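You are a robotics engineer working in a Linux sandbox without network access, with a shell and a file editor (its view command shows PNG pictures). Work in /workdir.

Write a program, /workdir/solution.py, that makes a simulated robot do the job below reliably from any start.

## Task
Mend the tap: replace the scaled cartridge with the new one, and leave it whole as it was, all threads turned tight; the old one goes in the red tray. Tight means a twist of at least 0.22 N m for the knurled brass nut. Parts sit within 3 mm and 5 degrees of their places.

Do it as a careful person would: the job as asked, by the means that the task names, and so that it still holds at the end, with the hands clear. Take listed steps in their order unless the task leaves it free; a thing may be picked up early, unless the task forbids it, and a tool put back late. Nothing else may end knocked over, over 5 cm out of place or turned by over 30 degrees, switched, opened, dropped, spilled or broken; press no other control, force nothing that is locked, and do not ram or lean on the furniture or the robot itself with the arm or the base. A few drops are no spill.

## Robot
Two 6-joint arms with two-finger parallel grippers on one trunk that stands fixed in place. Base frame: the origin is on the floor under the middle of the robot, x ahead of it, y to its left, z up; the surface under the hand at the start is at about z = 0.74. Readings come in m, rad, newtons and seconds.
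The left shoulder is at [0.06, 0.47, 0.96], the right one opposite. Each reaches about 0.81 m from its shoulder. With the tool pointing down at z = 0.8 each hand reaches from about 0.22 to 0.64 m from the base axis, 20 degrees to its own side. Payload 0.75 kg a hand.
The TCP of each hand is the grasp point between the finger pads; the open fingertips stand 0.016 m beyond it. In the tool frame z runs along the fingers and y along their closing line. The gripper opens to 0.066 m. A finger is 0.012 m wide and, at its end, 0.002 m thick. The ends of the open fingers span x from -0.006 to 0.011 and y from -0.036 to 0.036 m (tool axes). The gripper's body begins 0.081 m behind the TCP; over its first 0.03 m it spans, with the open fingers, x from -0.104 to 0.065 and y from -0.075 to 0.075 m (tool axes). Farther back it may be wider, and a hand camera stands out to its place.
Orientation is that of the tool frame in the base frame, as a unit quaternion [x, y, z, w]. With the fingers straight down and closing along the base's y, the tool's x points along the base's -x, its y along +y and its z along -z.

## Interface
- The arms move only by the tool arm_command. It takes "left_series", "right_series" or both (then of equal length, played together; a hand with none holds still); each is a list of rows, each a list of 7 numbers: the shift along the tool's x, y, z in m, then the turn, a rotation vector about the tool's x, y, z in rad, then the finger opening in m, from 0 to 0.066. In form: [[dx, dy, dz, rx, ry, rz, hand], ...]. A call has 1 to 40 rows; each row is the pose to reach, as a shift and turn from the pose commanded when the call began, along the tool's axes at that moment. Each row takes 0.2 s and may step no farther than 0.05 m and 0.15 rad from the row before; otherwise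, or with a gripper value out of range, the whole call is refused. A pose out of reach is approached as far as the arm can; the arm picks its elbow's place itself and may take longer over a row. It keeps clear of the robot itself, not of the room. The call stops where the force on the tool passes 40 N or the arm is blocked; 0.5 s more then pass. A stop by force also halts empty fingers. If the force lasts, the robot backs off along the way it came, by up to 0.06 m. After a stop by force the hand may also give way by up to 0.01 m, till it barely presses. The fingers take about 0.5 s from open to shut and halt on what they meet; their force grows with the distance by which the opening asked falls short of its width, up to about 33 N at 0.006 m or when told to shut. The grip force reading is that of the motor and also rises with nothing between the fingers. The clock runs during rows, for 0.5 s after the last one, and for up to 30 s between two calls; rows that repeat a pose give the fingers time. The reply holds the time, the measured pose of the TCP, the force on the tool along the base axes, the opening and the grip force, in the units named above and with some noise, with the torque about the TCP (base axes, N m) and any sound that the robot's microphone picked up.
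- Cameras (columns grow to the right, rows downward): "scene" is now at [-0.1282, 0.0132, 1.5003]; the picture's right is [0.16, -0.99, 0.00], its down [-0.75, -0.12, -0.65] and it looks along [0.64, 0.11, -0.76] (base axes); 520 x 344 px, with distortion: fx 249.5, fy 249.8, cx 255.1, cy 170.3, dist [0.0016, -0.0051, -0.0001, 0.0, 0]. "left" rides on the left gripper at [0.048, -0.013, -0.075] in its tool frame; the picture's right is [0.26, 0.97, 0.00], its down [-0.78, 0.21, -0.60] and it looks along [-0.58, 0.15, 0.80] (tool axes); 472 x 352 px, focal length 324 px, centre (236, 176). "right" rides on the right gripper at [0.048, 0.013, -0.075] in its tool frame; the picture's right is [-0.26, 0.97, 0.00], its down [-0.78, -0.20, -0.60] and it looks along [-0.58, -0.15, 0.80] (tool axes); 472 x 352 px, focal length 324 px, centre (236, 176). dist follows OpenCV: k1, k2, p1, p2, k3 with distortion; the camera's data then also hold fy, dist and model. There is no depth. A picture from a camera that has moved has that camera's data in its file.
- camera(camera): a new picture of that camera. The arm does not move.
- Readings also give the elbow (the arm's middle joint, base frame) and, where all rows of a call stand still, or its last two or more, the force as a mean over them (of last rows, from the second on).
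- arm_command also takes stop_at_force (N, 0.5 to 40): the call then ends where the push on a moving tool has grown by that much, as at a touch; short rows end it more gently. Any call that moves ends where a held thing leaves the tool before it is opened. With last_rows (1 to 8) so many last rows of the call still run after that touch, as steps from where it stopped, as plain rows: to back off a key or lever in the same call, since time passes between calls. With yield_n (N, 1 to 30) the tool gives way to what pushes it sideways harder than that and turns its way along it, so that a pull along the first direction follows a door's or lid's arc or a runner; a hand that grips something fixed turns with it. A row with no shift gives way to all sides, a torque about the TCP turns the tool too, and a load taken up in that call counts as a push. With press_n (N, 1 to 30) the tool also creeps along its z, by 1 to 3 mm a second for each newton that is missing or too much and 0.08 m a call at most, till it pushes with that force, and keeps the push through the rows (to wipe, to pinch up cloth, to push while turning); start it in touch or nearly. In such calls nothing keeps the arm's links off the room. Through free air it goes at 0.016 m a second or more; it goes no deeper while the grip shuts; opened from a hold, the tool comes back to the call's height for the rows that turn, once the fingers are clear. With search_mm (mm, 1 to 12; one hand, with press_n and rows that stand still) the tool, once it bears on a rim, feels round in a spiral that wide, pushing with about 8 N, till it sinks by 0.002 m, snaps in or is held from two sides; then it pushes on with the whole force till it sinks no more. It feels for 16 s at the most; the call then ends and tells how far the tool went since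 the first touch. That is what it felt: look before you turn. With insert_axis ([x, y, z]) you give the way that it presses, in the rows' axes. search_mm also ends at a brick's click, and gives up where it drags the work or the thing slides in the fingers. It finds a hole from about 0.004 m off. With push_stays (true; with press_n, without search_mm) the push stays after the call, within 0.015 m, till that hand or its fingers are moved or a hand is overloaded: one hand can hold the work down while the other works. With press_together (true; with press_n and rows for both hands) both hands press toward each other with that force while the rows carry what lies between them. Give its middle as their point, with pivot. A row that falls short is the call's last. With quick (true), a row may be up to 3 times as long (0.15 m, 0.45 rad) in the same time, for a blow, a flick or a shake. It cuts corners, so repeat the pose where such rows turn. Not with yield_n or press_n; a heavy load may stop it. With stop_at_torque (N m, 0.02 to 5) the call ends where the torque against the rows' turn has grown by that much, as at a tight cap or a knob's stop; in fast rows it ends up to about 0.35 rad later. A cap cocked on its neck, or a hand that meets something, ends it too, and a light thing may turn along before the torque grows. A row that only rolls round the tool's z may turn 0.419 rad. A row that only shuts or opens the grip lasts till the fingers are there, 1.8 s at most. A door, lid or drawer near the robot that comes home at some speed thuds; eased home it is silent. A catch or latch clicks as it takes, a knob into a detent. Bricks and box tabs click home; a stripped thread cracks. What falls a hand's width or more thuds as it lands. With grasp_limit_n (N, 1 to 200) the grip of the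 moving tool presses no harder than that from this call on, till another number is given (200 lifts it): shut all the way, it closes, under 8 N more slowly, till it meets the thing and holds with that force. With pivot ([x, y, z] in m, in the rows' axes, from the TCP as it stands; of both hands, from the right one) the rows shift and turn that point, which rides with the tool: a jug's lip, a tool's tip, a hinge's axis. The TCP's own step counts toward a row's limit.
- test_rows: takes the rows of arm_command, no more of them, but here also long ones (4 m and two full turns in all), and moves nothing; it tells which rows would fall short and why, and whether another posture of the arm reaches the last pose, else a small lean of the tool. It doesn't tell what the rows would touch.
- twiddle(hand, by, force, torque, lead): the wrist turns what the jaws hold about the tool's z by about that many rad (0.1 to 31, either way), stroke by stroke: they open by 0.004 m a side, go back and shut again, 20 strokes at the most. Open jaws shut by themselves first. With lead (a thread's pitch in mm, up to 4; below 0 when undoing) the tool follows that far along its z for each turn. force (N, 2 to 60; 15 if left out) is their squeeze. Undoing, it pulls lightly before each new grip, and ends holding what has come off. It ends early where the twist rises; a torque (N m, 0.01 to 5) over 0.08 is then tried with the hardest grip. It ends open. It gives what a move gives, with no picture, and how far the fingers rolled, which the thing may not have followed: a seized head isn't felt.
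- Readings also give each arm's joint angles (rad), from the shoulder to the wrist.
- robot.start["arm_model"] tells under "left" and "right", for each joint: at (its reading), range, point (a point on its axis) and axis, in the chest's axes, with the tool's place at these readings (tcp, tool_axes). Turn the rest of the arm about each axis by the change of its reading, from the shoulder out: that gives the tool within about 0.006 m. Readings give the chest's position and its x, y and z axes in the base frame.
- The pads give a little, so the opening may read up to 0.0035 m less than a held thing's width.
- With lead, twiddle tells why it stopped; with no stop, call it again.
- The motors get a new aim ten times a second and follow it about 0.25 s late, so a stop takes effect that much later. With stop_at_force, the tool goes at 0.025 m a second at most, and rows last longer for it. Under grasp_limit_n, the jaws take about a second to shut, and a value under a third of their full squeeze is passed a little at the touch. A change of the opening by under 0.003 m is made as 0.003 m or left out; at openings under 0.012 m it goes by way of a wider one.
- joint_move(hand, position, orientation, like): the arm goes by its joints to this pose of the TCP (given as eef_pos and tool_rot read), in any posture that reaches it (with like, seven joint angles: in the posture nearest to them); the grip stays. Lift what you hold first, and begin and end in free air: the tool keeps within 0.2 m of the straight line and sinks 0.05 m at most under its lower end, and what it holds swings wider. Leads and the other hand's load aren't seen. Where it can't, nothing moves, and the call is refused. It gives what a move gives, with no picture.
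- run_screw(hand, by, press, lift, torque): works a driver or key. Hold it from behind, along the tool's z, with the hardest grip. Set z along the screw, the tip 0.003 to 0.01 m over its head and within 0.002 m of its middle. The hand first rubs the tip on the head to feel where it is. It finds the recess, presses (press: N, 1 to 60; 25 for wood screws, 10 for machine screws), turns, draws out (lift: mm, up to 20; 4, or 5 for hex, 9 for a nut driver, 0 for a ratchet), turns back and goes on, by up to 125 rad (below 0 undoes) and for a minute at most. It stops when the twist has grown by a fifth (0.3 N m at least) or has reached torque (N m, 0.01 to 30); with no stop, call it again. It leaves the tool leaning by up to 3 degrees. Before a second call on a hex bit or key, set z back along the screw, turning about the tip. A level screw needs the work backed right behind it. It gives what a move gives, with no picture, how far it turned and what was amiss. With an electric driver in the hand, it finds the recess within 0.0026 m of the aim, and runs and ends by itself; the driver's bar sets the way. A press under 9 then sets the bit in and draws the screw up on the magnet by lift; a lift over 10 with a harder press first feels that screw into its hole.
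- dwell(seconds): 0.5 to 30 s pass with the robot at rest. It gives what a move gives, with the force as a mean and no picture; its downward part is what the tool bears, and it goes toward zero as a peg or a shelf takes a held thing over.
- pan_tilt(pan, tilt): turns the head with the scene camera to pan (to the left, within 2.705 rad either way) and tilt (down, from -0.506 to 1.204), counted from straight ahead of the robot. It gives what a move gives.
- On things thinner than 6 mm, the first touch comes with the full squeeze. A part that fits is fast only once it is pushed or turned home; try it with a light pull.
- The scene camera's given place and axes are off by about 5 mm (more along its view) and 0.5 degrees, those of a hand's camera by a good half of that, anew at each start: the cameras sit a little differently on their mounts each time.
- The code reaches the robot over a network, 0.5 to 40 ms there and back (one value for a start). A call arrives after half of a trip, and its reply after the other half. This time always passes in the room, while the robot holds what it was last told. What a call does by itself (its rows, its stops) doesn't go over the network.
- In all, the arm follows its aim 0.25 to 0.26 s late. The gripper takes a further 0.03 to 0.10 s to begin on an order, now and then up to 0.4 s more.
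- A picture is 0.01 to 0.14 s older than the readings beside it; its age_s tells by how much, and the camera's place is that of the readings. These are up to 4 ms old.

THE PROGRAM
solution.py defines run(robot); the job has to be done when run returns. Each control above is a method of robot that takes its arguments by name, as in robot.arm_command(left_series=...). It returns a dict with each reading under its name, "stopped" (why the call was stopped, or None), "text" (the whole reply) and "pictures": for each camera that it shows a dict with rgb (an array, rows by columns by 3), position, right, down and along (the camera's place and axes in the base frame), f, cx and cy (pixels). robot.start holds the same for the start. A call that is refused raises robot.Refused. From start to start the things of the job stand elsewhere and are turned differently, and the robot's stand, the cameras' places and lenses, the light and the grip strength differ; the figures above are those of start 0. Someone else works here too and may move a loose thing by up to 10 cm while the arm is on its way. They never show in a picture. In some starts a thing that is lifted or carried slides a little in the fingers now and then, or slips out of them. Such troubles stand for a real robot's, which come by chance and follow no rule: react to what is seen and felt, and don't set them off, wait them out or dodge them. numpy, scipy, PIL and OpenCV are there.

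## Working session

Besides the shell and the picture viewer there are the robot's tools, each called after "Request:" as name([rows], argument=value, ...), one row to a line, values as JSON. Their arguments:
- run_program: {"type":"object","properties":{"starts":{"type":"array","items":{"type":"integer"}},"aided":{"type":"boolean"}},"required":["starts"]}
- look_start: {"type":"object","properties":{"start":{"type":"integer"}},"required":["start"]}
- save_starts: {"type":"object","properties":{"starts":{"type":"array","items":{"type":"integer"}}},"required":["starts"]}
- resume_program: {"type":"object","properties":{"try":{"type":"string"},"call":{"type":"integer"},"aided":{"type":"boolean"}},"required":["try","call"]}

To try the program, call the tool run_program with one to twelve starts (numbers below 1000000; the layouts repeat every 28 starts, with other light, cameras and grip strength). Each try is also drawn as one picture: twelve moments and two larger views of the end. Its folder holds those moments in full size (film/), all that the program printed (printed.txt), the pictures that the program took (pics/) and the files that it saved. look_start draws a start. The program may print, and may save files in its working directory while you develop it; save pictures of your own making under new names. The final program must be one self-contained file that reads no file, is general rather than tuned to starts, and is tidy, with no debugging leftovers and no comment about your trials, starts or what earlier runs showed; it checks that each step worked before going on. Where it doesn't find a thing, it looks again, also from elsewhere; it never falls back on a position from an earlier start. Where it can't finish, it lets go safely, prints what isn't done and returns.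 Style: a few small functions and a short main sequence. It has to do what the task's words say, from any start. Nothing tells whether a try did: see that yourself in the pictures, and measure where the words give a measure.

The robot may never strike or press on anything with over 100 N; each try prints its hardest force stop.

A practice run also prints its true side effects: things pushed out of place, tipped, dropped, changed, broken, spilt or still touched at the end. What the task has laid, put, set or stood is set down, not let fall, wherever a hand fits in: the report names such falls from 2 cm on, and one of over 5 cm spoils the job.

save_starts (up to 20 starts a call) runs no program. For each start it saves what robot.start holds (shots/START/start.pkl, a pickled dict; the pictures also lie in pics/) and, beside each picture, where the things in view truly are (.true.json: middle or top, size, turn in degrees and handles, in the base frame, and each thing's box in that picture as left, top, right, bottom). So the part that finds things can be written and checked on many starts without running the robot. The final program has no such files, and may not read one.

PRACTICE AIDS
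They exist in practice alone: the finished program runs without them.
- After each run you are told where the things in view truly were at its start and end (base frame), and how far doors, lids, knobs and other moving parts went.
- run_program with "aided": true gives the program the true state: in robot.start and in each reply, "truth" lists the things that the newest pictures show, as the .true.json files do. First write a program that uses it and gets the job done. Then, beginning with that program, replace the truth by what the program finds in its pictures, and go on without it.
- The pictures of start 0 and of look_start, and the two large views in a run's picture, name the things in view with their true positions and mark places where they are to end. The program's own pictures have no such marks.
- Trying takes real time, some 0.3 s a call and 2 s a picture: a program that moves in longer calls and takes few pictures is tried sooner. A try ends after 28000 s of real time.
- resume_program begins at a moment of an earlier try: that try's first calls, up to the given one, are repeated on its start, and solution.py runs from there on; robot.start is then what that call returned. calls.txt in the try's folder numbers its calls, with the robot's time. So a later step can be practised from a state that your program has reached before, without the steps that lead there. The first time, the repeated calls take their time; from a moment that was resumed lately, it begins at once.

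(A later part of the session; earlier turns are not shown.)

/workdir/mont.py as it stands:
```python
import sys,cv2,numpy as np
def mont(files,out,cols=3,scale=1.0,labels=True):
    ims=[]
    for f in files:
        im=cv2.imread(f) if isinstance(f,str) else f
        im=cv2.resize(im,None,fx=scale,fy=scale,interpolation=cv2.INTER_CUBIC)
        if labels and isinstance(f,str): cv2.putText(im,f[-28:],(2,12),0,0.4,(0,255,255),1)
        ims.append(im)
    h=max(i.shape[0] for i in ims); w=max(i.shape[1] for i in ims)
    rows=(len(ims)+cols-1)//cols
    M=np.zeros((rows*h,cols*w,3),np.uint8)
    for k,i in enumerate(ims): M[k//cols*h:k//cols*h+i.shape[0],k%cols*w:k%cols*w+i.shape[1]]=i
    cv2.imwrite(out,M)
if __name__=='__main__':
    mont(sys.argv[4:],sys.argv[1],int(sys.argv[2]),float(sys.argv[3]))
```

```bash
cd /workdir; cat mk.py devlog.py devlib.py tab2.py
```

```text
import sys,glob,pickle,base64
exp=sys.argv[1]
src=''.join(open(f).read() for f in sorted(glob.glob('/workdir/src/*.py')))
res=(0,'')
if len(sys.argv)>2:
    n,b=pickle.load(open(f'/workdir/runs/{sys.argv[2]}/cps.pkl','rb'))[sys.argv[3]]
    res=(n,base64.b64encode(b).decode()); print('resume',sys.argv[2],'call',n,len(b))
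out=src+f'\nRESUME={res!r}\n'+open('/workdir/devlog.py').read()+open(exp).read()
compile(out,'solution.py','exec')
open('/workdir/solution.py','w').write(out)

import pickle as _pk, base64 as _b64, io as _io
np.set_printoptions(precision=4,suppress=True,linewidth=220)
class Logged:
    """dev only: records every call and reply"""
    def __init__(s, robot):
        s._r = robot; s.start = robot.start; s.Refused = robot.Refused
        s.log = [('start', {}, robot.start)]; s.cps = {}; s.n = RESUME[0]
    def __getattr__(s, name):
        f = getattr(s._r, name)
        def call(**kw):
            r = f(**kw); s.log.append((name, kw, r)); s.n += 1; return r
        return call
    def note(s, *a): s.log.append(('note', {}, s.dumps(a)))
    def dumps(s, state):
        f = _io.BytesIO(); p = _pk.Pickler(f)
        def pid(o):
            if o is s: return 'robot'
            if isinstance(o, type) and o.__name__ in globals() and globals()[o.__name__] is o and o.__module__ == Logged.__module__: return o.__name__
        p.persistent_id = pid; p.dump(state); return f.getvalue()
    def cp(s, name, state):
        s.cps[name] = (s.n, s.dumps(state)); print('CP', name, s.n)
    def resume(s):
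        u = _pk.Unpickler(_io.BytesIO(_b64.b64decode(RESUME[1])))
        u.persistent_load = lambda k: s if k == 'robot' else globals()[k]
        return u.load()
    def save(s): _pk.dump(s.log, open('log.pkl', 'wb')); _pk.dump(s.cps, open('cps.pkl', 'wb'))
def st(a,tag='',goal=None):
    T=a.pose
    o=f"{tag} t{a.reply['t']} p{(T[:3,3]*1000).round(1)} tilt{np.degrees(T[:2,2]).round(1)} yaw{np.degrees(wrap(hand_yaw(T))):.1f} F{a.force.round(1)} M{a.torque.round(2)} w{a.width*1000:.1f} ff{a.reply[a.side+'_finger_force']}"
    if goal is not None: o+=f" err{((T[:3,3]-goal[:3,3])*1000).round(1)} {np.degrees(rotvec(T[:3,:3]@goal[:3,:3].T)).round(1)}"
    extra=[l for l in a.reply['text'].split('\n') if not l.startswith(('t:','left_','right_','chest','head pan','left joints','right joints','stops so far'))]
    print(o,*extra)
def run(robot):
    robot = Logged(robot)
    try: main(robot)
    finally: robot.save()
TAP=[pose([0.412,0.03,0.74])]
def tr(a):
    print('   ',[(t['name'],(apply(inv(TAP[0]),t['centre'])*1000).round().tolist(),t['yaw'],t['tilt']) for t in a.reply.get('truth',[]) if 'centre' in t and any(k in t['name'] for k in ('cartridge','nut','lever','shroud'))])
def orbit(a,target,dist=0.17,sides=(-1.2,-0.6,0,0.6,1.2),tips=(0,)):
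    radial=bearing(target-a.shoulder)
    for tip in tips:
      for s in sides:
        T=view_pose(a,np.array(target),radial+s,dist,tip)
        if T is not None: a.go(T,rest=2); a.robot.note('view',a.look(),a.reply.get('truth'))
def thing(a,name):
    t=[t for t in a.reply.get('truth',[]) if t['name']==name and 'centre' in t]
    return ((apply(inv(TAP[0]),t[0]['centre'])*1000).round().tolist(),t[0]['yaw'],t[0]['tilt']) if t else None
import glob,pickle,sys,io
for f in sorted(glob.glob('/workdir/src/*.py')): exec(compile(open(f).read(),f,'exec'))
from mont import mont
np.set_printoptions(precision=4,suppress=True,linewidth=220)
class Fake:
    def __init__(s,start): s.start=start
def load(run): return pickle.load(open(f'/workdir/runs/{run}/log.pkl','rb'))
def loads(b):
    u=pickle.Unpickler(io.BytesIO(b)); u.persistent_load=lambda k: None if k=='robot' else globals()[k]; return u.load()
def notes(run): return [loads(r) for n,kw,r in load(run) if n=='note']
def cps(run): return {k:(n,loads(b)) for k,(n,b) in pickle.load(open(f'/workdir/runs/{run}/cps.pkl','rb')).items()}
def views(run,arms=None):
    """every hand picture of a run, with true pose, tool pose, width and the next truth"""
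    L=[l for l in load(run) if l[0]!='note']
    if arms is None:
        arms=list(cps(run).values())[-1][1]
        if not isinstance(arms,list): arms=arms.arms
    out=[]
    for k,(n,kw,r) in enumerate(L):
        if 'left_eef_pos' in r:
            for a in arms: a.read(r)
        if n=='camera' and kw['camera']!='scene':
            a=[a for a in arms if a.side==kw['camera']][0]
            class R: camera=lambda s,camera:r
            a.robot=R(); v=a.look(); v.tool=a.true_pose(v.q); v.width=a.width; v.side=a.side; v.k=k
            v.truth={t['name']:t for t in r.get('truth',[]) if 'centre' in t}; out.append(v)
    return out
def circle(r,z,n=72,c=(0,0)):
    t=np.linspace(0,2*np.pi,n); return np.c_[c[0]+r*np.cos(t),c[1]+r*np.sin(t),np.full(n,z)]
def crop(v,centre,half,scale,lines=(),dots=(),gamma=1.0):
    c=np.round(v.project(np.array(centre,float))).astype(int)
    M=np.array([[scale,0,scale*(half-c[0])],[0,scale,scale*(half-c[1])]],float)
    im=cv2.warpAffine(255*(v.rgb[...,::-1]/255)**gamma,M,(int(2*half*scale),)*2,flags=cv2.INTER_CUBIC).clip(0,255).astype(np.uint8).copy()
    cols=[(0,255,0),(255,0,255),(255,255,0),(0,0,255),(0,255,255),(255,128,0)]
    for i,l in enumerate(lines):
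        for p in v.project(np.array(l,float)):
            cv2.circle(im,tuple(np.round((M@np.r_[p,1])*8).astype(int).tolist()),6,cols[i%6],-1,cv2.LINE_AA,3)
    for i,l in enumerate(dots):
        for p in l: cv2.circle(im,tuple(np.round((M@np.r_[p,1])*8).astype(int).tolist()),8,cols[(i+3)%6],-1,cv2.LINE_AA,3)
    return im
import json,glob,pickle,os,numpy as np
from kin import *
def truth(s):
    th={}
    for k in (s,s+28,s+56):
      for f in glob.glob(f'shots/{k}/pics/*.true.json'):
        for t in json.load(open(f))['things']:
            if 'centre' in t: th[t['name']]=t
    return th
if __name__=='__main__':
  for s in range(28):
    th=truth(s); c=lambda n:np.array(th[n]['centre'][:2])
    yaw=np.radians(th['tap lever']['yaw']+90)
    o=f'{s:2d} '
    for n in ('chrome shroud','new cartridge','red tray'):
        o+=f"{n[:6]} L{np.linalg.norm(c(n)-[.06,.47]):.3f} R{np.linalg.norm(c(n)-[.06,-.47]):.3f} | "
    for n in ('new cartridge','red tray','leaflet'):
        if n in th: o+=f" {n[:5]}{(Rz(-yaw)[:2,:2]@(c(n)-c('chrome shroud'))).round(3)}"
    print(o)
```

```bash
cd /workdir; ls runs; ls runs/022; for f in dev5.py dev6.py dev7.py; do echo "== $f"; cat $f; done; cat exp1.py exp2.py | head -120
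```

```text
002_start1
004_start0
005_start0
006_start0
007_start0
007_start29
008_start0
008_start29
008_start5
009_start0
009_start9
010_start0
010_start1
010_start9
011_start0
012_start0
013_start0
014_start0
015_start0
016_start0
017_start0
018_start0
019_start0
020_start0
021_start0
022_start0
== dev5.py
from dev1 import *
import importlib.util
print(importlib.util.find_spec('matplotlib'))
for run in ('008_start0','008_start29','008_start5'):
  L=pickle.load(open(f'runs/{run}/log.pkl','rb')); st=L[0][2]
  for side in ('left','right'):
    c=Chain(st,side); D=[]
    for n,kw,r in L[1:]:
        if n!='note': last=r
        elif r[0]==side:
            q=c.ik(r[2],np.array(last[side+'_joint angles'])[J6]); qc=c.ik(r[1],q)
            reach=np.hypot(*(c.fk(q)[:2,3]-c.point[1][:2]))
            D.append(np.r_[qc-q,r[3],reach,q])
    D=np.array(D); print(run,side)
    for i in range(6):
        o=f'  j{i}'
        for sg in (1,-1):
            m=D[:,6+i]*sg>0.005
            X=np.c_[np.ones(m.sum()),D[m,12]-0.55]; k=np.linalg.lstsq(X,D[m,i],rcond=None)[0]
            o+=f'   dir{sg:+d} n={m.sum():2d} at .55: {k[0]*1000:6.1f} slope/0.1m {k[1]*100:5.1f} sd {np.std(X@k-D[m,i])*1000:4.1f}'
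        if side=='left' or i==1: print(o)
== dev6.py
from dev1 import *
from tab2 import truth
from mont import mont
def project(pic,P):
    Q=(P-pic['position'])@np.c_[pic['right'],pic['down'],pic['along']]
    x=Q[...,:2]/np.maximum(Q[...,2:],1e-3); k=pic.get('dist',np.zeros(5)); r2=(x*x).sum(-1,keepdims=True)
    return x*(1+k[0]*r2+k[1]*r2**2)*[pic['f'],pic.get('fy',pic['f'])]+[pic['cx'],pic['cy']]
if __name__=='__main__':
  ims=[]
  for s in list(range(32))+[56,57]:
    d=pickle.load(open(f'shots/{s}/start.pkl','rb')); pic=d['pictures']['scene']; th=truth(s%28)
    tap=pose([*th['chrome shroud']['centre'][:2],0.74],Rz(np.radians(th['tap lever']['yaw']+90)))
    X,Y=np.meshgrid(np.arange(0.2,-0.3,-0.0025),np.arange(0.5,-0.35,-0.0025),indexing='ij')
    P=np.stack([X,Y,0*X],-1)@tap[:3,:3].T+tap[:3,3]
    uv=(project(pic,P)-0.5).astype(np.float32); im=cv2.remap(pic['rgb'],uv[...,0],uv[...,1],cv2.INTER_LINEAR)
    ims.append(im[...,::-1].copy())
    def col(p):
        u=(project(pic,np.array(p))).astype(int); return pic['rgb'][u[1],u[0]].astype(float)
    c=np.array(th['new cartridge']['centre']); t=np.array(th['red tray']['centre'])
    f=lambda c:f"{c.astype(int)} {np.log((c[0]+4)/(c[2]+4)):.2f} {np.log((c[0]+4)/(c[1]+4)):.2f}"
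    if s%3==0: print(s,'mat',f(col((tap@[-0.03,0.33,0,1])[:3])),'wood',f(col((tap@[-0.02,-0.055,0.01,1])[:3])),'tray',f(col(t)),'cart',f(col(c+[-0.017,0,-0.01])),pic['dist'][:2])
  mont([ims[i] for i in (0,2,3,4,5,6,8,9,10,12,13,18,19,20,22,25,27,30,31,33)],'v/a.png',5)
== dev7.py
from devlib import *
import os
def outline(g,half):
    rows=[]
    for s in (-1,1):
        a,b,za,zb,sa,sb=g.reshape(2,6)[int(s*half>0)]
        y=s*abs(half); c=np.array([[a+sa*0.02,y,za-0.02],[a,y,za],[b,y,zb],[b-sb*0.02,y,zb-0.02]])
        for p,q,out in zip(c,c[1:],([1,0,0],[0,0,1],[-1,0,0])):
            rows+=[(p+t*(q-p),out,q-p) for t in np.linspace(0.15,0.85,6)]
    return np.moveaxis(np.array(rows,float),1,0)
def edges(v,g,half,span):
    P,O,A=outline(g,half); px,n=normals(v,P,O,A/norm(A)[:,None]); steps,rgb=profiles(v,px,n,span+1)
    b=np.log(rgb.mean(-1)+10); st=b[:,4:]-b[:,:-4]
    return px+n*peak_offsets(steps[2:-2],st)[:,None],n,st.max(1)
D=[]
for s in os.listdir('shots'):
    st=pickle.load(open(f'shots/{s}/start.pkl','rb'))
    for side in ('left','right'):
        a=Arm(Fake(st),side); v=View(st['pictures'][side]); v.m=a.given_mount; v.half=a.width/2*(1 if side=='left' else -1); v.t=np.zeros(3); v.side=side; v.s=s; D.append(v)
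g=np.array([0.0096,-0.0005,0.0143,0.0143,0.3,0.2]*2)
for it,span in enumerate((20,12,6,3,2,2)):
    for v in D:
        v.pose=shifted(v.m,v.t); v.e=edges(v,g,v.half,span)
    def res(v,g,t): return ((v.project(outline(g,v.half)[0],shifted(v.m,t))-v.e[0])*v.e[1]).sum(1)*(v.e[2]>0.25)
    for k in range(3):
        for v in D: v.t=least_squares(lambda t:np.r_[res(v,g,t),t/0.02],v.t,loss='cauchy',f_scale=max(0.4,span/8),x_scale=1e-3).x
        m=np.median([v.t for v in D],0); m[1]=0
        for v in D: v.t=v.t-m
        g=least_squares(lambda g:np.concatenate([res(v,g,v.t) for v in D]+[(g[[2,3,8,9]]-0.0143)*3000]),g,loss='cauchy',f_scale=max(0.4,span/8),x_scale=([1e-3]*4+[0.05]*2)*2).x
    R=np.array([res(v,g,v.t) for v in D]); print(g,np.median(np.abs(R)))
for side in ('left','right'):
    T=np.array([v.t for v in D if v.side==side])*1000; print(side,T.mean(0),T.std(0)); print(np.median([res(v,g,v.t) for v in D if v.side==side],0).round(1))
print([(v.s,v.side,(v.t*1000).round(1)) for v in D if v.s in('0','29','9')])
def main(robot):
    arms=[Arm(robot,s) for s in ('left','right')]
    for a in arms: a.jump(park_pose(a))
    scene=survey(robot); tap=find_board(scene); print(tap[:3,3],np.degrees(bearing(tap[:3,0])))
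    for a in arms: a.base=inv(tap)
    a=min(arms,key=lambda a:norm(a.shoulder[:2]))
    calibrate(a)
    robot.cp('cal',arms)
    for z,x,y in ((0.19,0,0),(0.17,0,0),(0.19,0,0),(0.19,-0.1,0),(0.19,0,0),(0.165,0,0)):
        for lean in np.arange(0,0.6,0.02):
            G=pose([x,y,z],hand_rot(0,lean))
            if a.reaches(G): break
        a.go(G); st(a,'go',G); n=robot.n; ok=a.settle(G); st(a,f'settle {ok} {robot.n-n}',G)
    robot.cp('above',arms)
def main(robot):
    arms=robot.resume(); a=min(arms,key=lambda a:norm(a.shoulder[:2])); N='knurled brass nut'
    R0=hand_rot(0); a.look()
    for k in range(3):
        a.read(robot.dwell(seconds=30)); print(thing(a,N))
    a.sync(); a.grip=OPEN
    G=pose([0,0,0.097],R0); a.go(G,step=0.012); a.set_grip(0); st(a,'shut')
    for j in range(16):
        a.roll(-0.008,0.1); print(a.torque[2].round(2),np.degrees(hand_yaw(a.pose)).round(2),thing(a,N))
    a.roll(-0.3,0.1); print(a.torque[2].round(2),np.degrees(hand_yaw(a.pose)).round(2),thing(a,N))
    for j in range(50):
        a.roll(0.012,0.1); print(a.torque[2].round(2),np.degrees(hand_yaw(a.pose)).round(2),thing(a,N))
    for j in range(20):
        a.roll(-0.012,0.1); print(a.torque[2].round(2),np.degrees(hand_yaw(a.pose)).round(2),thing(a,N))ls: cannot access 'runs/022': No such file or directory
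```

View /workdir/start0/pics/000_scene.png

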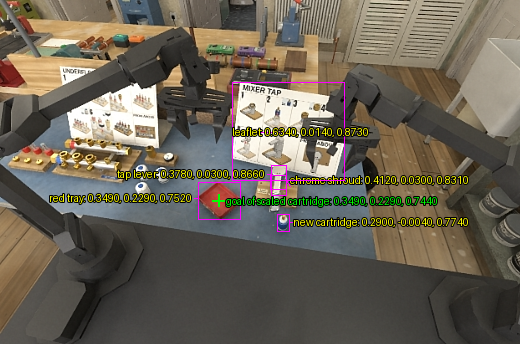

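```bash
cd /workdir; for r in 011 012 013 014 015 016 017 018 019 020 021; do echo "=== $r"; ls runs/${r}_start0 | tr '\n' ' '; echo; done; for r in 013 017 019 ; do echo "=== $r"; cat runs/${r}_start0/printed.txt | cut -c1-230 | head -70; done
```

```text
=== 011
calls.txt cps.pkl film film.png log.pkl printed.txt solution.py 
=== 012
calls.txt cps.pkl film film.png log.pkl pics printed.txt solution.py 
=== 013
calls.txt cps.pkl film film.png log.pkl pics printed.txt solution.py 
=== 014
calls.txt cps.pkl film film.png log.pkl pics printed.txt solution.py 
=== 015
calls.txt cps.pkl film film.png log.pkl pics printed.txt solution.py 
=== 016
calls.txt cps.pkl film film.png log.pkl pics printed.txt solution.py 
=== 017
calls.txt cps.pkl film film.png log.pkl pics printed.txt solution.py 
=== 018
calls.txt cps.pkl film film.png log.pkl pics printed.txt solution.py 
=== 019
calls.txt cps.pkl film film.png log.pkl pics printed.txt solution.py 
=== 020
calls.txt cps.pkl film film.png log.pkl pics printed.txt solution.py 
=== 021
calls.txt cps.pkl film film.png log.pkl pics printed.txt solution.py 
=== 013
over t78.6 p[ 61.3 149.3  40.2] tilt[ 0.3 -0. ] yaw-90.1 F[ 2.3 -1.4  2.4] M[0.13 0.29 0.03] w46.8 ff32.5 err[ 1.3 -0.7  0.2] [-0.  -0.3 -0.1]
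touch t80.7 p[ 61.9 148.9  18.5] tilt[ 0.3 -0.2] yaw-90.1 F[0.3 0.  4.1] M[-0.04 -0.08 -0.01] w46.8 ff33.1 err[ 1.9 -1.1 13.5] [-0.2 -0.3 -0.2] STOP stopped in row 8 (left hand): the force on the tool changed by as much as was ask
open t82.4 p[ 61.6 148.5  18.5] tilt[ 0.2 -0.3] yaw-90.3 F[ 0.  -1.1 -0.3] M[-0.05 -0.1   0.01] w65.8 ff0.0
up t84.1 p[ 63.2 149.5 110.1] tilt[ 1.1 -0.5] yaw-89.9 F[-0.7 -0.  -7.6] M[-0.19 -0.24  0.05] w65.8 ff0.1
tap t88.1 p[  0.5  -0.9 192.6] tilt[ 1.2 -0.9] yaw0.1 F[-14.   19.   -4.4] M[-0.19 -0.21  0.  ] w65.8 ff0.0
    [('new cartridge', [-122.0, -34.0, 34.0], 75.0, 0, [0.035, 0.038, 0.068]), ('chrome shroud', [0.0, 0.0, 91.0], -90.0, 0, [0.052, 0.052, 0.041]), ('tap lever', [62.0, 183.0, 12.0], 180.0, 0, [0.048, 0.116, 0.025]), ('scaled car
CP lever_down 72
down t90.4 p[  0.9  -4.3 114.3] tilt[ 1.2 -0.9] yaw-0.0 F[ 2.3 -1.5  3.7] M[ 0.27  0.18 -0.01] w65.8 ff0.0 err[ 0.9 -4.3 14.3] [-0.9 -1.2 -0. ]
shut t91.7 p[  1.9  -0.9 112.8] tilt[ 1.1 -0.3] yaw0.2 F[ 4.3 -4.6 12.9] M[ 0.38  0.14 -0.05] w51.2 ff32.9 err[ 1.9 -0.9 12.8] [-0.3 -1.1  0.2]
CP shroud_held 76
pull t92.8 p[  1.8  -0.8 112.9] tilt[ 1.  -0.4] yaw0.1 F[-13.4  15.7   0.1] M[-0.18 -0.28  0.  ] w51.2 ff32.7 err[ 1.8 -0.8  8.9] [-0.4 -1.   0.1]
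pull t94.0 p[  1.7  -0.8 113. ] tilt[ 0.7 -0.2] yaw0.2 F[-13.4  17.1  -7. ] M[-0.49 -0.34 -0.02] w51.2 ff33.2 err[ 1.7 -0.8  5. ] [-0.2 -0.7  0.2]
pull t95.1 p[  1.7  -0.8 113.1] tilt[ 0.6 -0.1] yaw0.2 F[-12.9  15.2  -9.3] M[-0.45 -0.4   0.  ] w51.2 ff33.4 err[ 1.7 -0.8  1.1] [-0.1 -0.6  0.2]
pull t96.2 p[  2.3  -1.5 125.9] tilt[ 0.7 -0.4] yaw0.2 F[-0.8  0.8 -6.4] M[-0.1  -0.24 -0.01] w51.2 ff33.5 err[ 2.3 -1.5  9.9] [-0.4 -0.7  0.2] heard: pop
pull t97.3 p[  2.2  -1.4 125.7] tilt[ 0.7 -0.4] yaw0.2 F[ 5.7 -7.9  2.7] M[0.24 0.23 0.01] w51.2 ff32.9 err[ 2.2 -1.4  5.7] [-0.4 -0.7  0.2]
pull t98.4 p[  1.    0.2 127.1] tilt[0.4 0.2] yaw0.1 F[-1.2  1.8 -1.5] M[-0.13 -0.04  0.03] w51.2 ff32.7 err[1.  0.2 3.1] [ 0.2 -0.4  0.1]
pull t99.5 p[  0.9   0.6 135.6] tilt[ 0.6 -0.2] yaw0.2 F[ 2.2 -3.7 -5.9] M[-0.24 -0.2   0.01] w51.2 ff32.7 err[0.9 0.6 7.6] [-0.2 -0.6  0.2]
    [('new cartridge', [-122.0, -34.0, 34.0], 75.0, 0, [0.035, 0.038, 0.068]), ('knurled brass nut', [0.0, 0.0, 88.0], -90.0, 0, [0.046, 0.046, 0.031]), ('chrome shroud', [1.0, -1.0, 114.0], -90.0, 1, [0.052, 0.052, 0.041]), ('tap
=== 017
down t202.8 p[  0.1  -0.8 128.4] tilt[ 0.1 -0. ] yaw-0.1 F[ 2.6 -2.2  3.7] M[ 0.23  0.23 -0.02] w65.5 ff0.1 err[ 0.1 -0.8  1.4] [-0.  -0.1 -0.1]
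shut t204.3 p[  0.4  -0.8 127.5] tilt[ 0.2 -0.1] yaw-0.1 F[ 2.5 -4.3  5.6] M[ 0.19  0.25 -0.02] w7.8 ff33.2
pull t205.5 p[ -0.4   0.4 129.8] tilt[-0.3  0.2] yaw0.2 F[  9.4 -12.1  -7.1] M[ 0.13  0.21 -0.01] w7.8 ff33.6 err[-0.4  0.4 -1.2] [0.2 0.3 0.2]
     [[0.41, 0.031, 0.836]]
pull t206.6 p[ -0.3   0.3 129.8] tilt[-0.3  0.1] yaw0.1 F[ -0.7   0.2 -12.5] M[-0.37 -0.21  0.09] w7.8 ff32.8 err[-0.3  0.3 -5.2] [0.1 0.3 0.1]
     [[0.41, 0.031, 0.836]]
pull t207.7 p[ -0.4   0.5 129.8] tilt[-0.3  0.2] yaw-0.0 F[ -1.6   2.  -16.6] M[-0.44 -0.3   0.07] w7.8 ff33.3 err[-0.4  0.5 -9.2] [ 0.2  0.3 -0. ]
     [[0.41, 0.031, 0.837]]
pull t208.8 p[ -1.    0.8 133.5] tilt[-0.5  0.4] yaw-0.1 F[ -5.9   6.2 -19.4] M[-0.45 -0.35 -0.01] w7.8 ff33.3 err[-1.   0.8 -9.5] [ 0.4  0.5 -0.1]
     [[0.41, 0.031, 0.84]]
pull t209.9 p[ -1.3   0.4 137.7] tilt[-0.6  0.5] yaw-0.1 F[ -1.7   2.5 -13.3] M[-0.36 -0.24 -0.05] w7.8 ff32.9 err[-1.3  0.4 -9.3] [ 0.5  0.6 -0.1]
     [[0.41, 0.031, 0.844]]
pull t211.0 p[ -1.3   0.7 139.1] tilt[-0.6  0.6] yaw-0.1 F[ -1.    0.1 -15.4] M[-0.54 -0.31 -0.03] w7.8 ff32.8 err[ -1.3   0.7 -11.9] [ 0.6  0.6 -0.1]
     [[0.41, 0.031, 0.846]]
pull t212.1 p[ -1.6   1.  141.7] tilt[-0.7  0.8] yaw-0.1 F[ -2.9   2.3 -17.3] M[-0.52 -0.38  0.  ] w8.1 ff33.1 err[ -1.6   1.  -13.3] [ 0.7  0.7 -0.1]
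     [[0.409, 0.031, 0.848]]
pull t213.2 p[ -1.6   1.  144.6] tilt[-0.8  0.8] yaw-0.1 F[ -2.2   2.2 -18.3] M[-0.47 -0.36 -0.01] w8.1 ff33.0 err[ -1.6   1.  -14.4] [ 0.8  0.8 -0.1]
     [[0.409, 0.031, 0.851]]
pull t214.4 p[ -1.    0.1 161.2] tilt[-0.2  0. ] yaw-0.1 F[ 1.   0.4 -7.3] M[-0.3  -0.14  0.01] w7.8 ff33.2 err[-1.   0.1 -1.8] [ 0.   0.2 -0.1]
     [[0.41, 0.03, 0.868]]
pull t215.5 p[ -0.3  -0.5 166.6] tilt[-0.1 -0.1] yaw-0.1 F[ 2.8 -3.9 -5.8] M[-0.25 -0.14  0.  ] w7.8 ff33.2 err[-0.3 -0.5 -0.4] [-0.1  0.1 -0.1]
     [[0.411, 0.029, 0.873]]
pull t216.6 p[ -0.4  -0.6 171.3] tilt[-0.1 -0.1] yaw-0.1 F[-0.4  1.9 -5.9] M[-0.28 -0.13 -0.04] w7.8 ff33.0 err[-0.4 -0.6  0.3] [-0.1  0.1 -0.1]
     [[0.411, 0.029, 0.877]]
pull t217.7 p[ -0.7  -0.3 174.2] tilt[-0.1 -0. ] yaw-0.1 F[ 0.6 -0.2 -6.6] M[-0.26 -0.17 -0.02] w7.8 ff33.3 err[-0.7 -0.3 -0.8] [-0.   0.1 -0.1]
     [[0.411, 0.029, 0.88]]
    [('new cartridge', [-122.0, -34.0, 34.0], 75.0, 0), ('knurled brass nut', [3.0, 310.0, 16.0], -87.0, 0), ('chrome shroud', [-142.0, 83.0, 21.0], -90.0, 0), ('tap lever', [61.0, 183.0, 12.0], -180.0, 0), ('scaled cartridge', [0
=== 019
down t289.7 p[-122.6  -34.6   68.3] tilt[ 0.2 -0.2] yaw164.9 F[ 2.3 -1.6  3.2] M[0.28 0.11 0.  ] w30.0 ff0.1 err[ 0.8 -1.   1.3] [-0.2 -0.2 -0.1]
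shut t291.1 p[-122.8  -34.7   67.7] tilt[ 0.1 -0.3] yaw164.9 F[ 2.7 -6.4  5.3] M[ 0.34  0.04 -0.03] w7.8 ff33.0
([-123.0, -32.0, 135.0], 75.0, 0)
over t299.3 p[  0.5   0.5 174.5] tilt[-0.1  0.1] yaw-0.0 F[-13.9  16.5  -4.6] M[-0.2  -0.17 -0.03] w7.8 ff32.8
([-2.0, 1.0, 142.0], -90.0, 1)
CP new_held 216
push t300.5 p[  1.    0.2 155.9] tilt[ 0.1 -0. ] yaw0.1 F[ 15.7 -18.5   0.5] M[ 0.22  0.18 -0.03] w7.8 ff33.4 err[1.  0.2 0.9] [-0.  -0.1  0.1]
       ([-2.0, 0.0, 123.0], -90.0, 1)
push t301.6 p[  0.9  -0.1 153.5] tilt[ 0.1 -0.1] yaw-0.0 F[ 13.1 -14.9   0.7] M[ 0.24  0.18 -0.02] w7.8 ff33.3 err[ 0.9 -0.1  2.5] [-0.1 -0.1 -0. ]
       ([-2.0, 0.0, 121.0], -90.0, 1)
push t302.7 p[  0.3  -0.6 146.9] tilt[-0.2 -0.1] yaw-0.0 F[ 1.6 -1.9  3.3] M[0.24 0.11 0.  ] w7.8 ff33.4 err[ 0.3 -0.6 -0.1] [-0.1  0.2 -0. ]
       ([-2.0, 0.0, 114.0], -90.0, 1)
push t303.8 p[  0.9  -0.5 145. ] tilt[ 0.2 -0.2] yaw-0.0 F[ 14.9 -17.8   2.7] M[ 0.32  0.21 -0.04] w7.8 ff33.0 err[ 0.9 -0.5  2. ] [-0.2 -0.2 -0. ]
       ([-2.0, 0.0, 112.0], -90.0, 1)
push t304.9 p[  0.9  -0.6 140.6] tilt[ 0.3 -0.3] yaw-0.0 F[ 4.  -3.7  7.8] M[ 0.31  0.29 -0.04] w7.8 ff33.0 err[ 0.9 -0.6  1.6] [-0.3 -0.3 -0. ]
       ([-2.0, 0.0, 108.0], -90.0, 1)
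push t306.0 p[  0.7  -0.5 138.1] tilt[ 0.3 -0.4] yaw-0.0 F[ 2.3 -2.8  7.2] M[0.33 0.33 0.01] w7.8 ff33.3 err[ 0.7 -0.5  3.1] [-0.4 -0.3 -0. ]
       ([-2.0, 0.0, 105.0], -90.0, 1)
push t307.1 p[  0.6  -0.4 133.6] tilt[ 0.3 -0.3] yaw-0.0 F[-11.8  14.6   2.4] M[-0.3  -0.17 -0.01] w7.8 ff33.2 err[ 0.6 -0.4  2.6] [-0.3 -0.3 -0. ]
       ([-2.0, 0.0, 101.0], -90.0, 1)
push t308.2 p[  0.7  -0.5 131.2] tilt[ 0.2 -0.2] yaw-0.0 F[-5.8  8.5  5. ] M[0.21 0.16 0.01] w7.8 ff33.2 err[ 0.7 -0.5  4.2] [-0.2 -0.2 -0. ]
       ([-2.0, 0.0, 98.0], -90.0, 1)
push t309.4 p[  0.8  -1.  128.2] tilt[ 0.1 -0.2] yaw-0.0 F[ 2.  -0.7  8. ] M[ 0.28  0.3  -0.03] w7.8 ff32.8 err[ 0.8 -1.   5.2] [-0.2 -0.1 -0. ]
       ([-2.0, 0.0, 95.0], -90.0, 1)
push t310.5 p[  1.7  -1.  126.8] tilt[ 0.4 -0.4] yaw-0.0 F[ 8.3 -9.6 17.8] M[ 0.28  0.39 -0.01] w7.8 ff33.2 err[ 1.7 -1.   7.8] [-0.4 -0.4 -0. ]
       ([-1.0, 0.0, 94.0], -90.0, 0)
push t311.6 p[  1.8  -0.9 126.8] tilt[ 0.5 -0.4] yaw-0.0 F[ 4.4 -5.5 17.6] M[ 0.37  0.38 -0.01] w7.8 ff33.6 err[ 1.8 -0.9 11.8] [-0.4 -0.5 -0. ]
       ([-1.0, 0.0, 94.0], -90.0, 0)
push t312.7 p[  1.9  -1.1 126.7] tilt[ 0.6 -0.6] yaw-0.0 F[ 5.2 -4.5 22.3] M[ 0.39  0.37 -0.03] w7.8 ff32.6 err[ 1.9 -1.1 15.7] [-0.6 -0.6 -0. ]
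       ([-1.0, -1.0, 94.0], -90.0, 0)
push t313.8 p[  1.9  -1.2 126.7] tilt[ 0.7 -0.6] yaw-0.0 F[ 3.4 -1.7 24.7] M[ 0.51  0.43 -0.03] w7.8 ff32.5 err[ 1.9 -1.2 19.7] [-0.6 -0.7 -0. ]
       ([-1.0, -1.0, 94.0], -90.0, 0)
push t314.9 p[  2.1  -1.2 126.4] tilt[ 0.7 -0.8] yaw-0.0 F[ 2.   0.4 27.8] M[ 0.54  0.4  -0.02] w7.8 ff33.2 err[ 2.1 -1.2 23.4] [-0.8 -0.7 -0. ]
       ([-1.0, -1.0, 94.0], -90.0, 0)
open t317.1 p[  1.9  -0.6 126.6] tilt[ 0.7 -0.7] yaw0.1 F[-6.8  9.9 -2.6] M[-0.29 -0.14 -0.03] w30.0 ff0.1
up t318.9 p[ -0.4   0.5 158.8] tilt[-0.1  0.1] yaw0.1 F[ 1.1 -0.5 -5.1] M[-0.22 -0.21 -0.02] w30.0 ff0.0
    [('new cartridge', [-1.0, -1.0, 94.0], -90.0, 0), ('knurled brass nut', [3.0, 310.0, 16.0], -87.0, 0), ('chrome shroud', [-142.0, 83.0, 21.0], -90.0, 0), ('tap lever', [61.0, 183.0, 12.0], -180.0, 0), ('scaled cartridge', [-64
CP new_in 235
```

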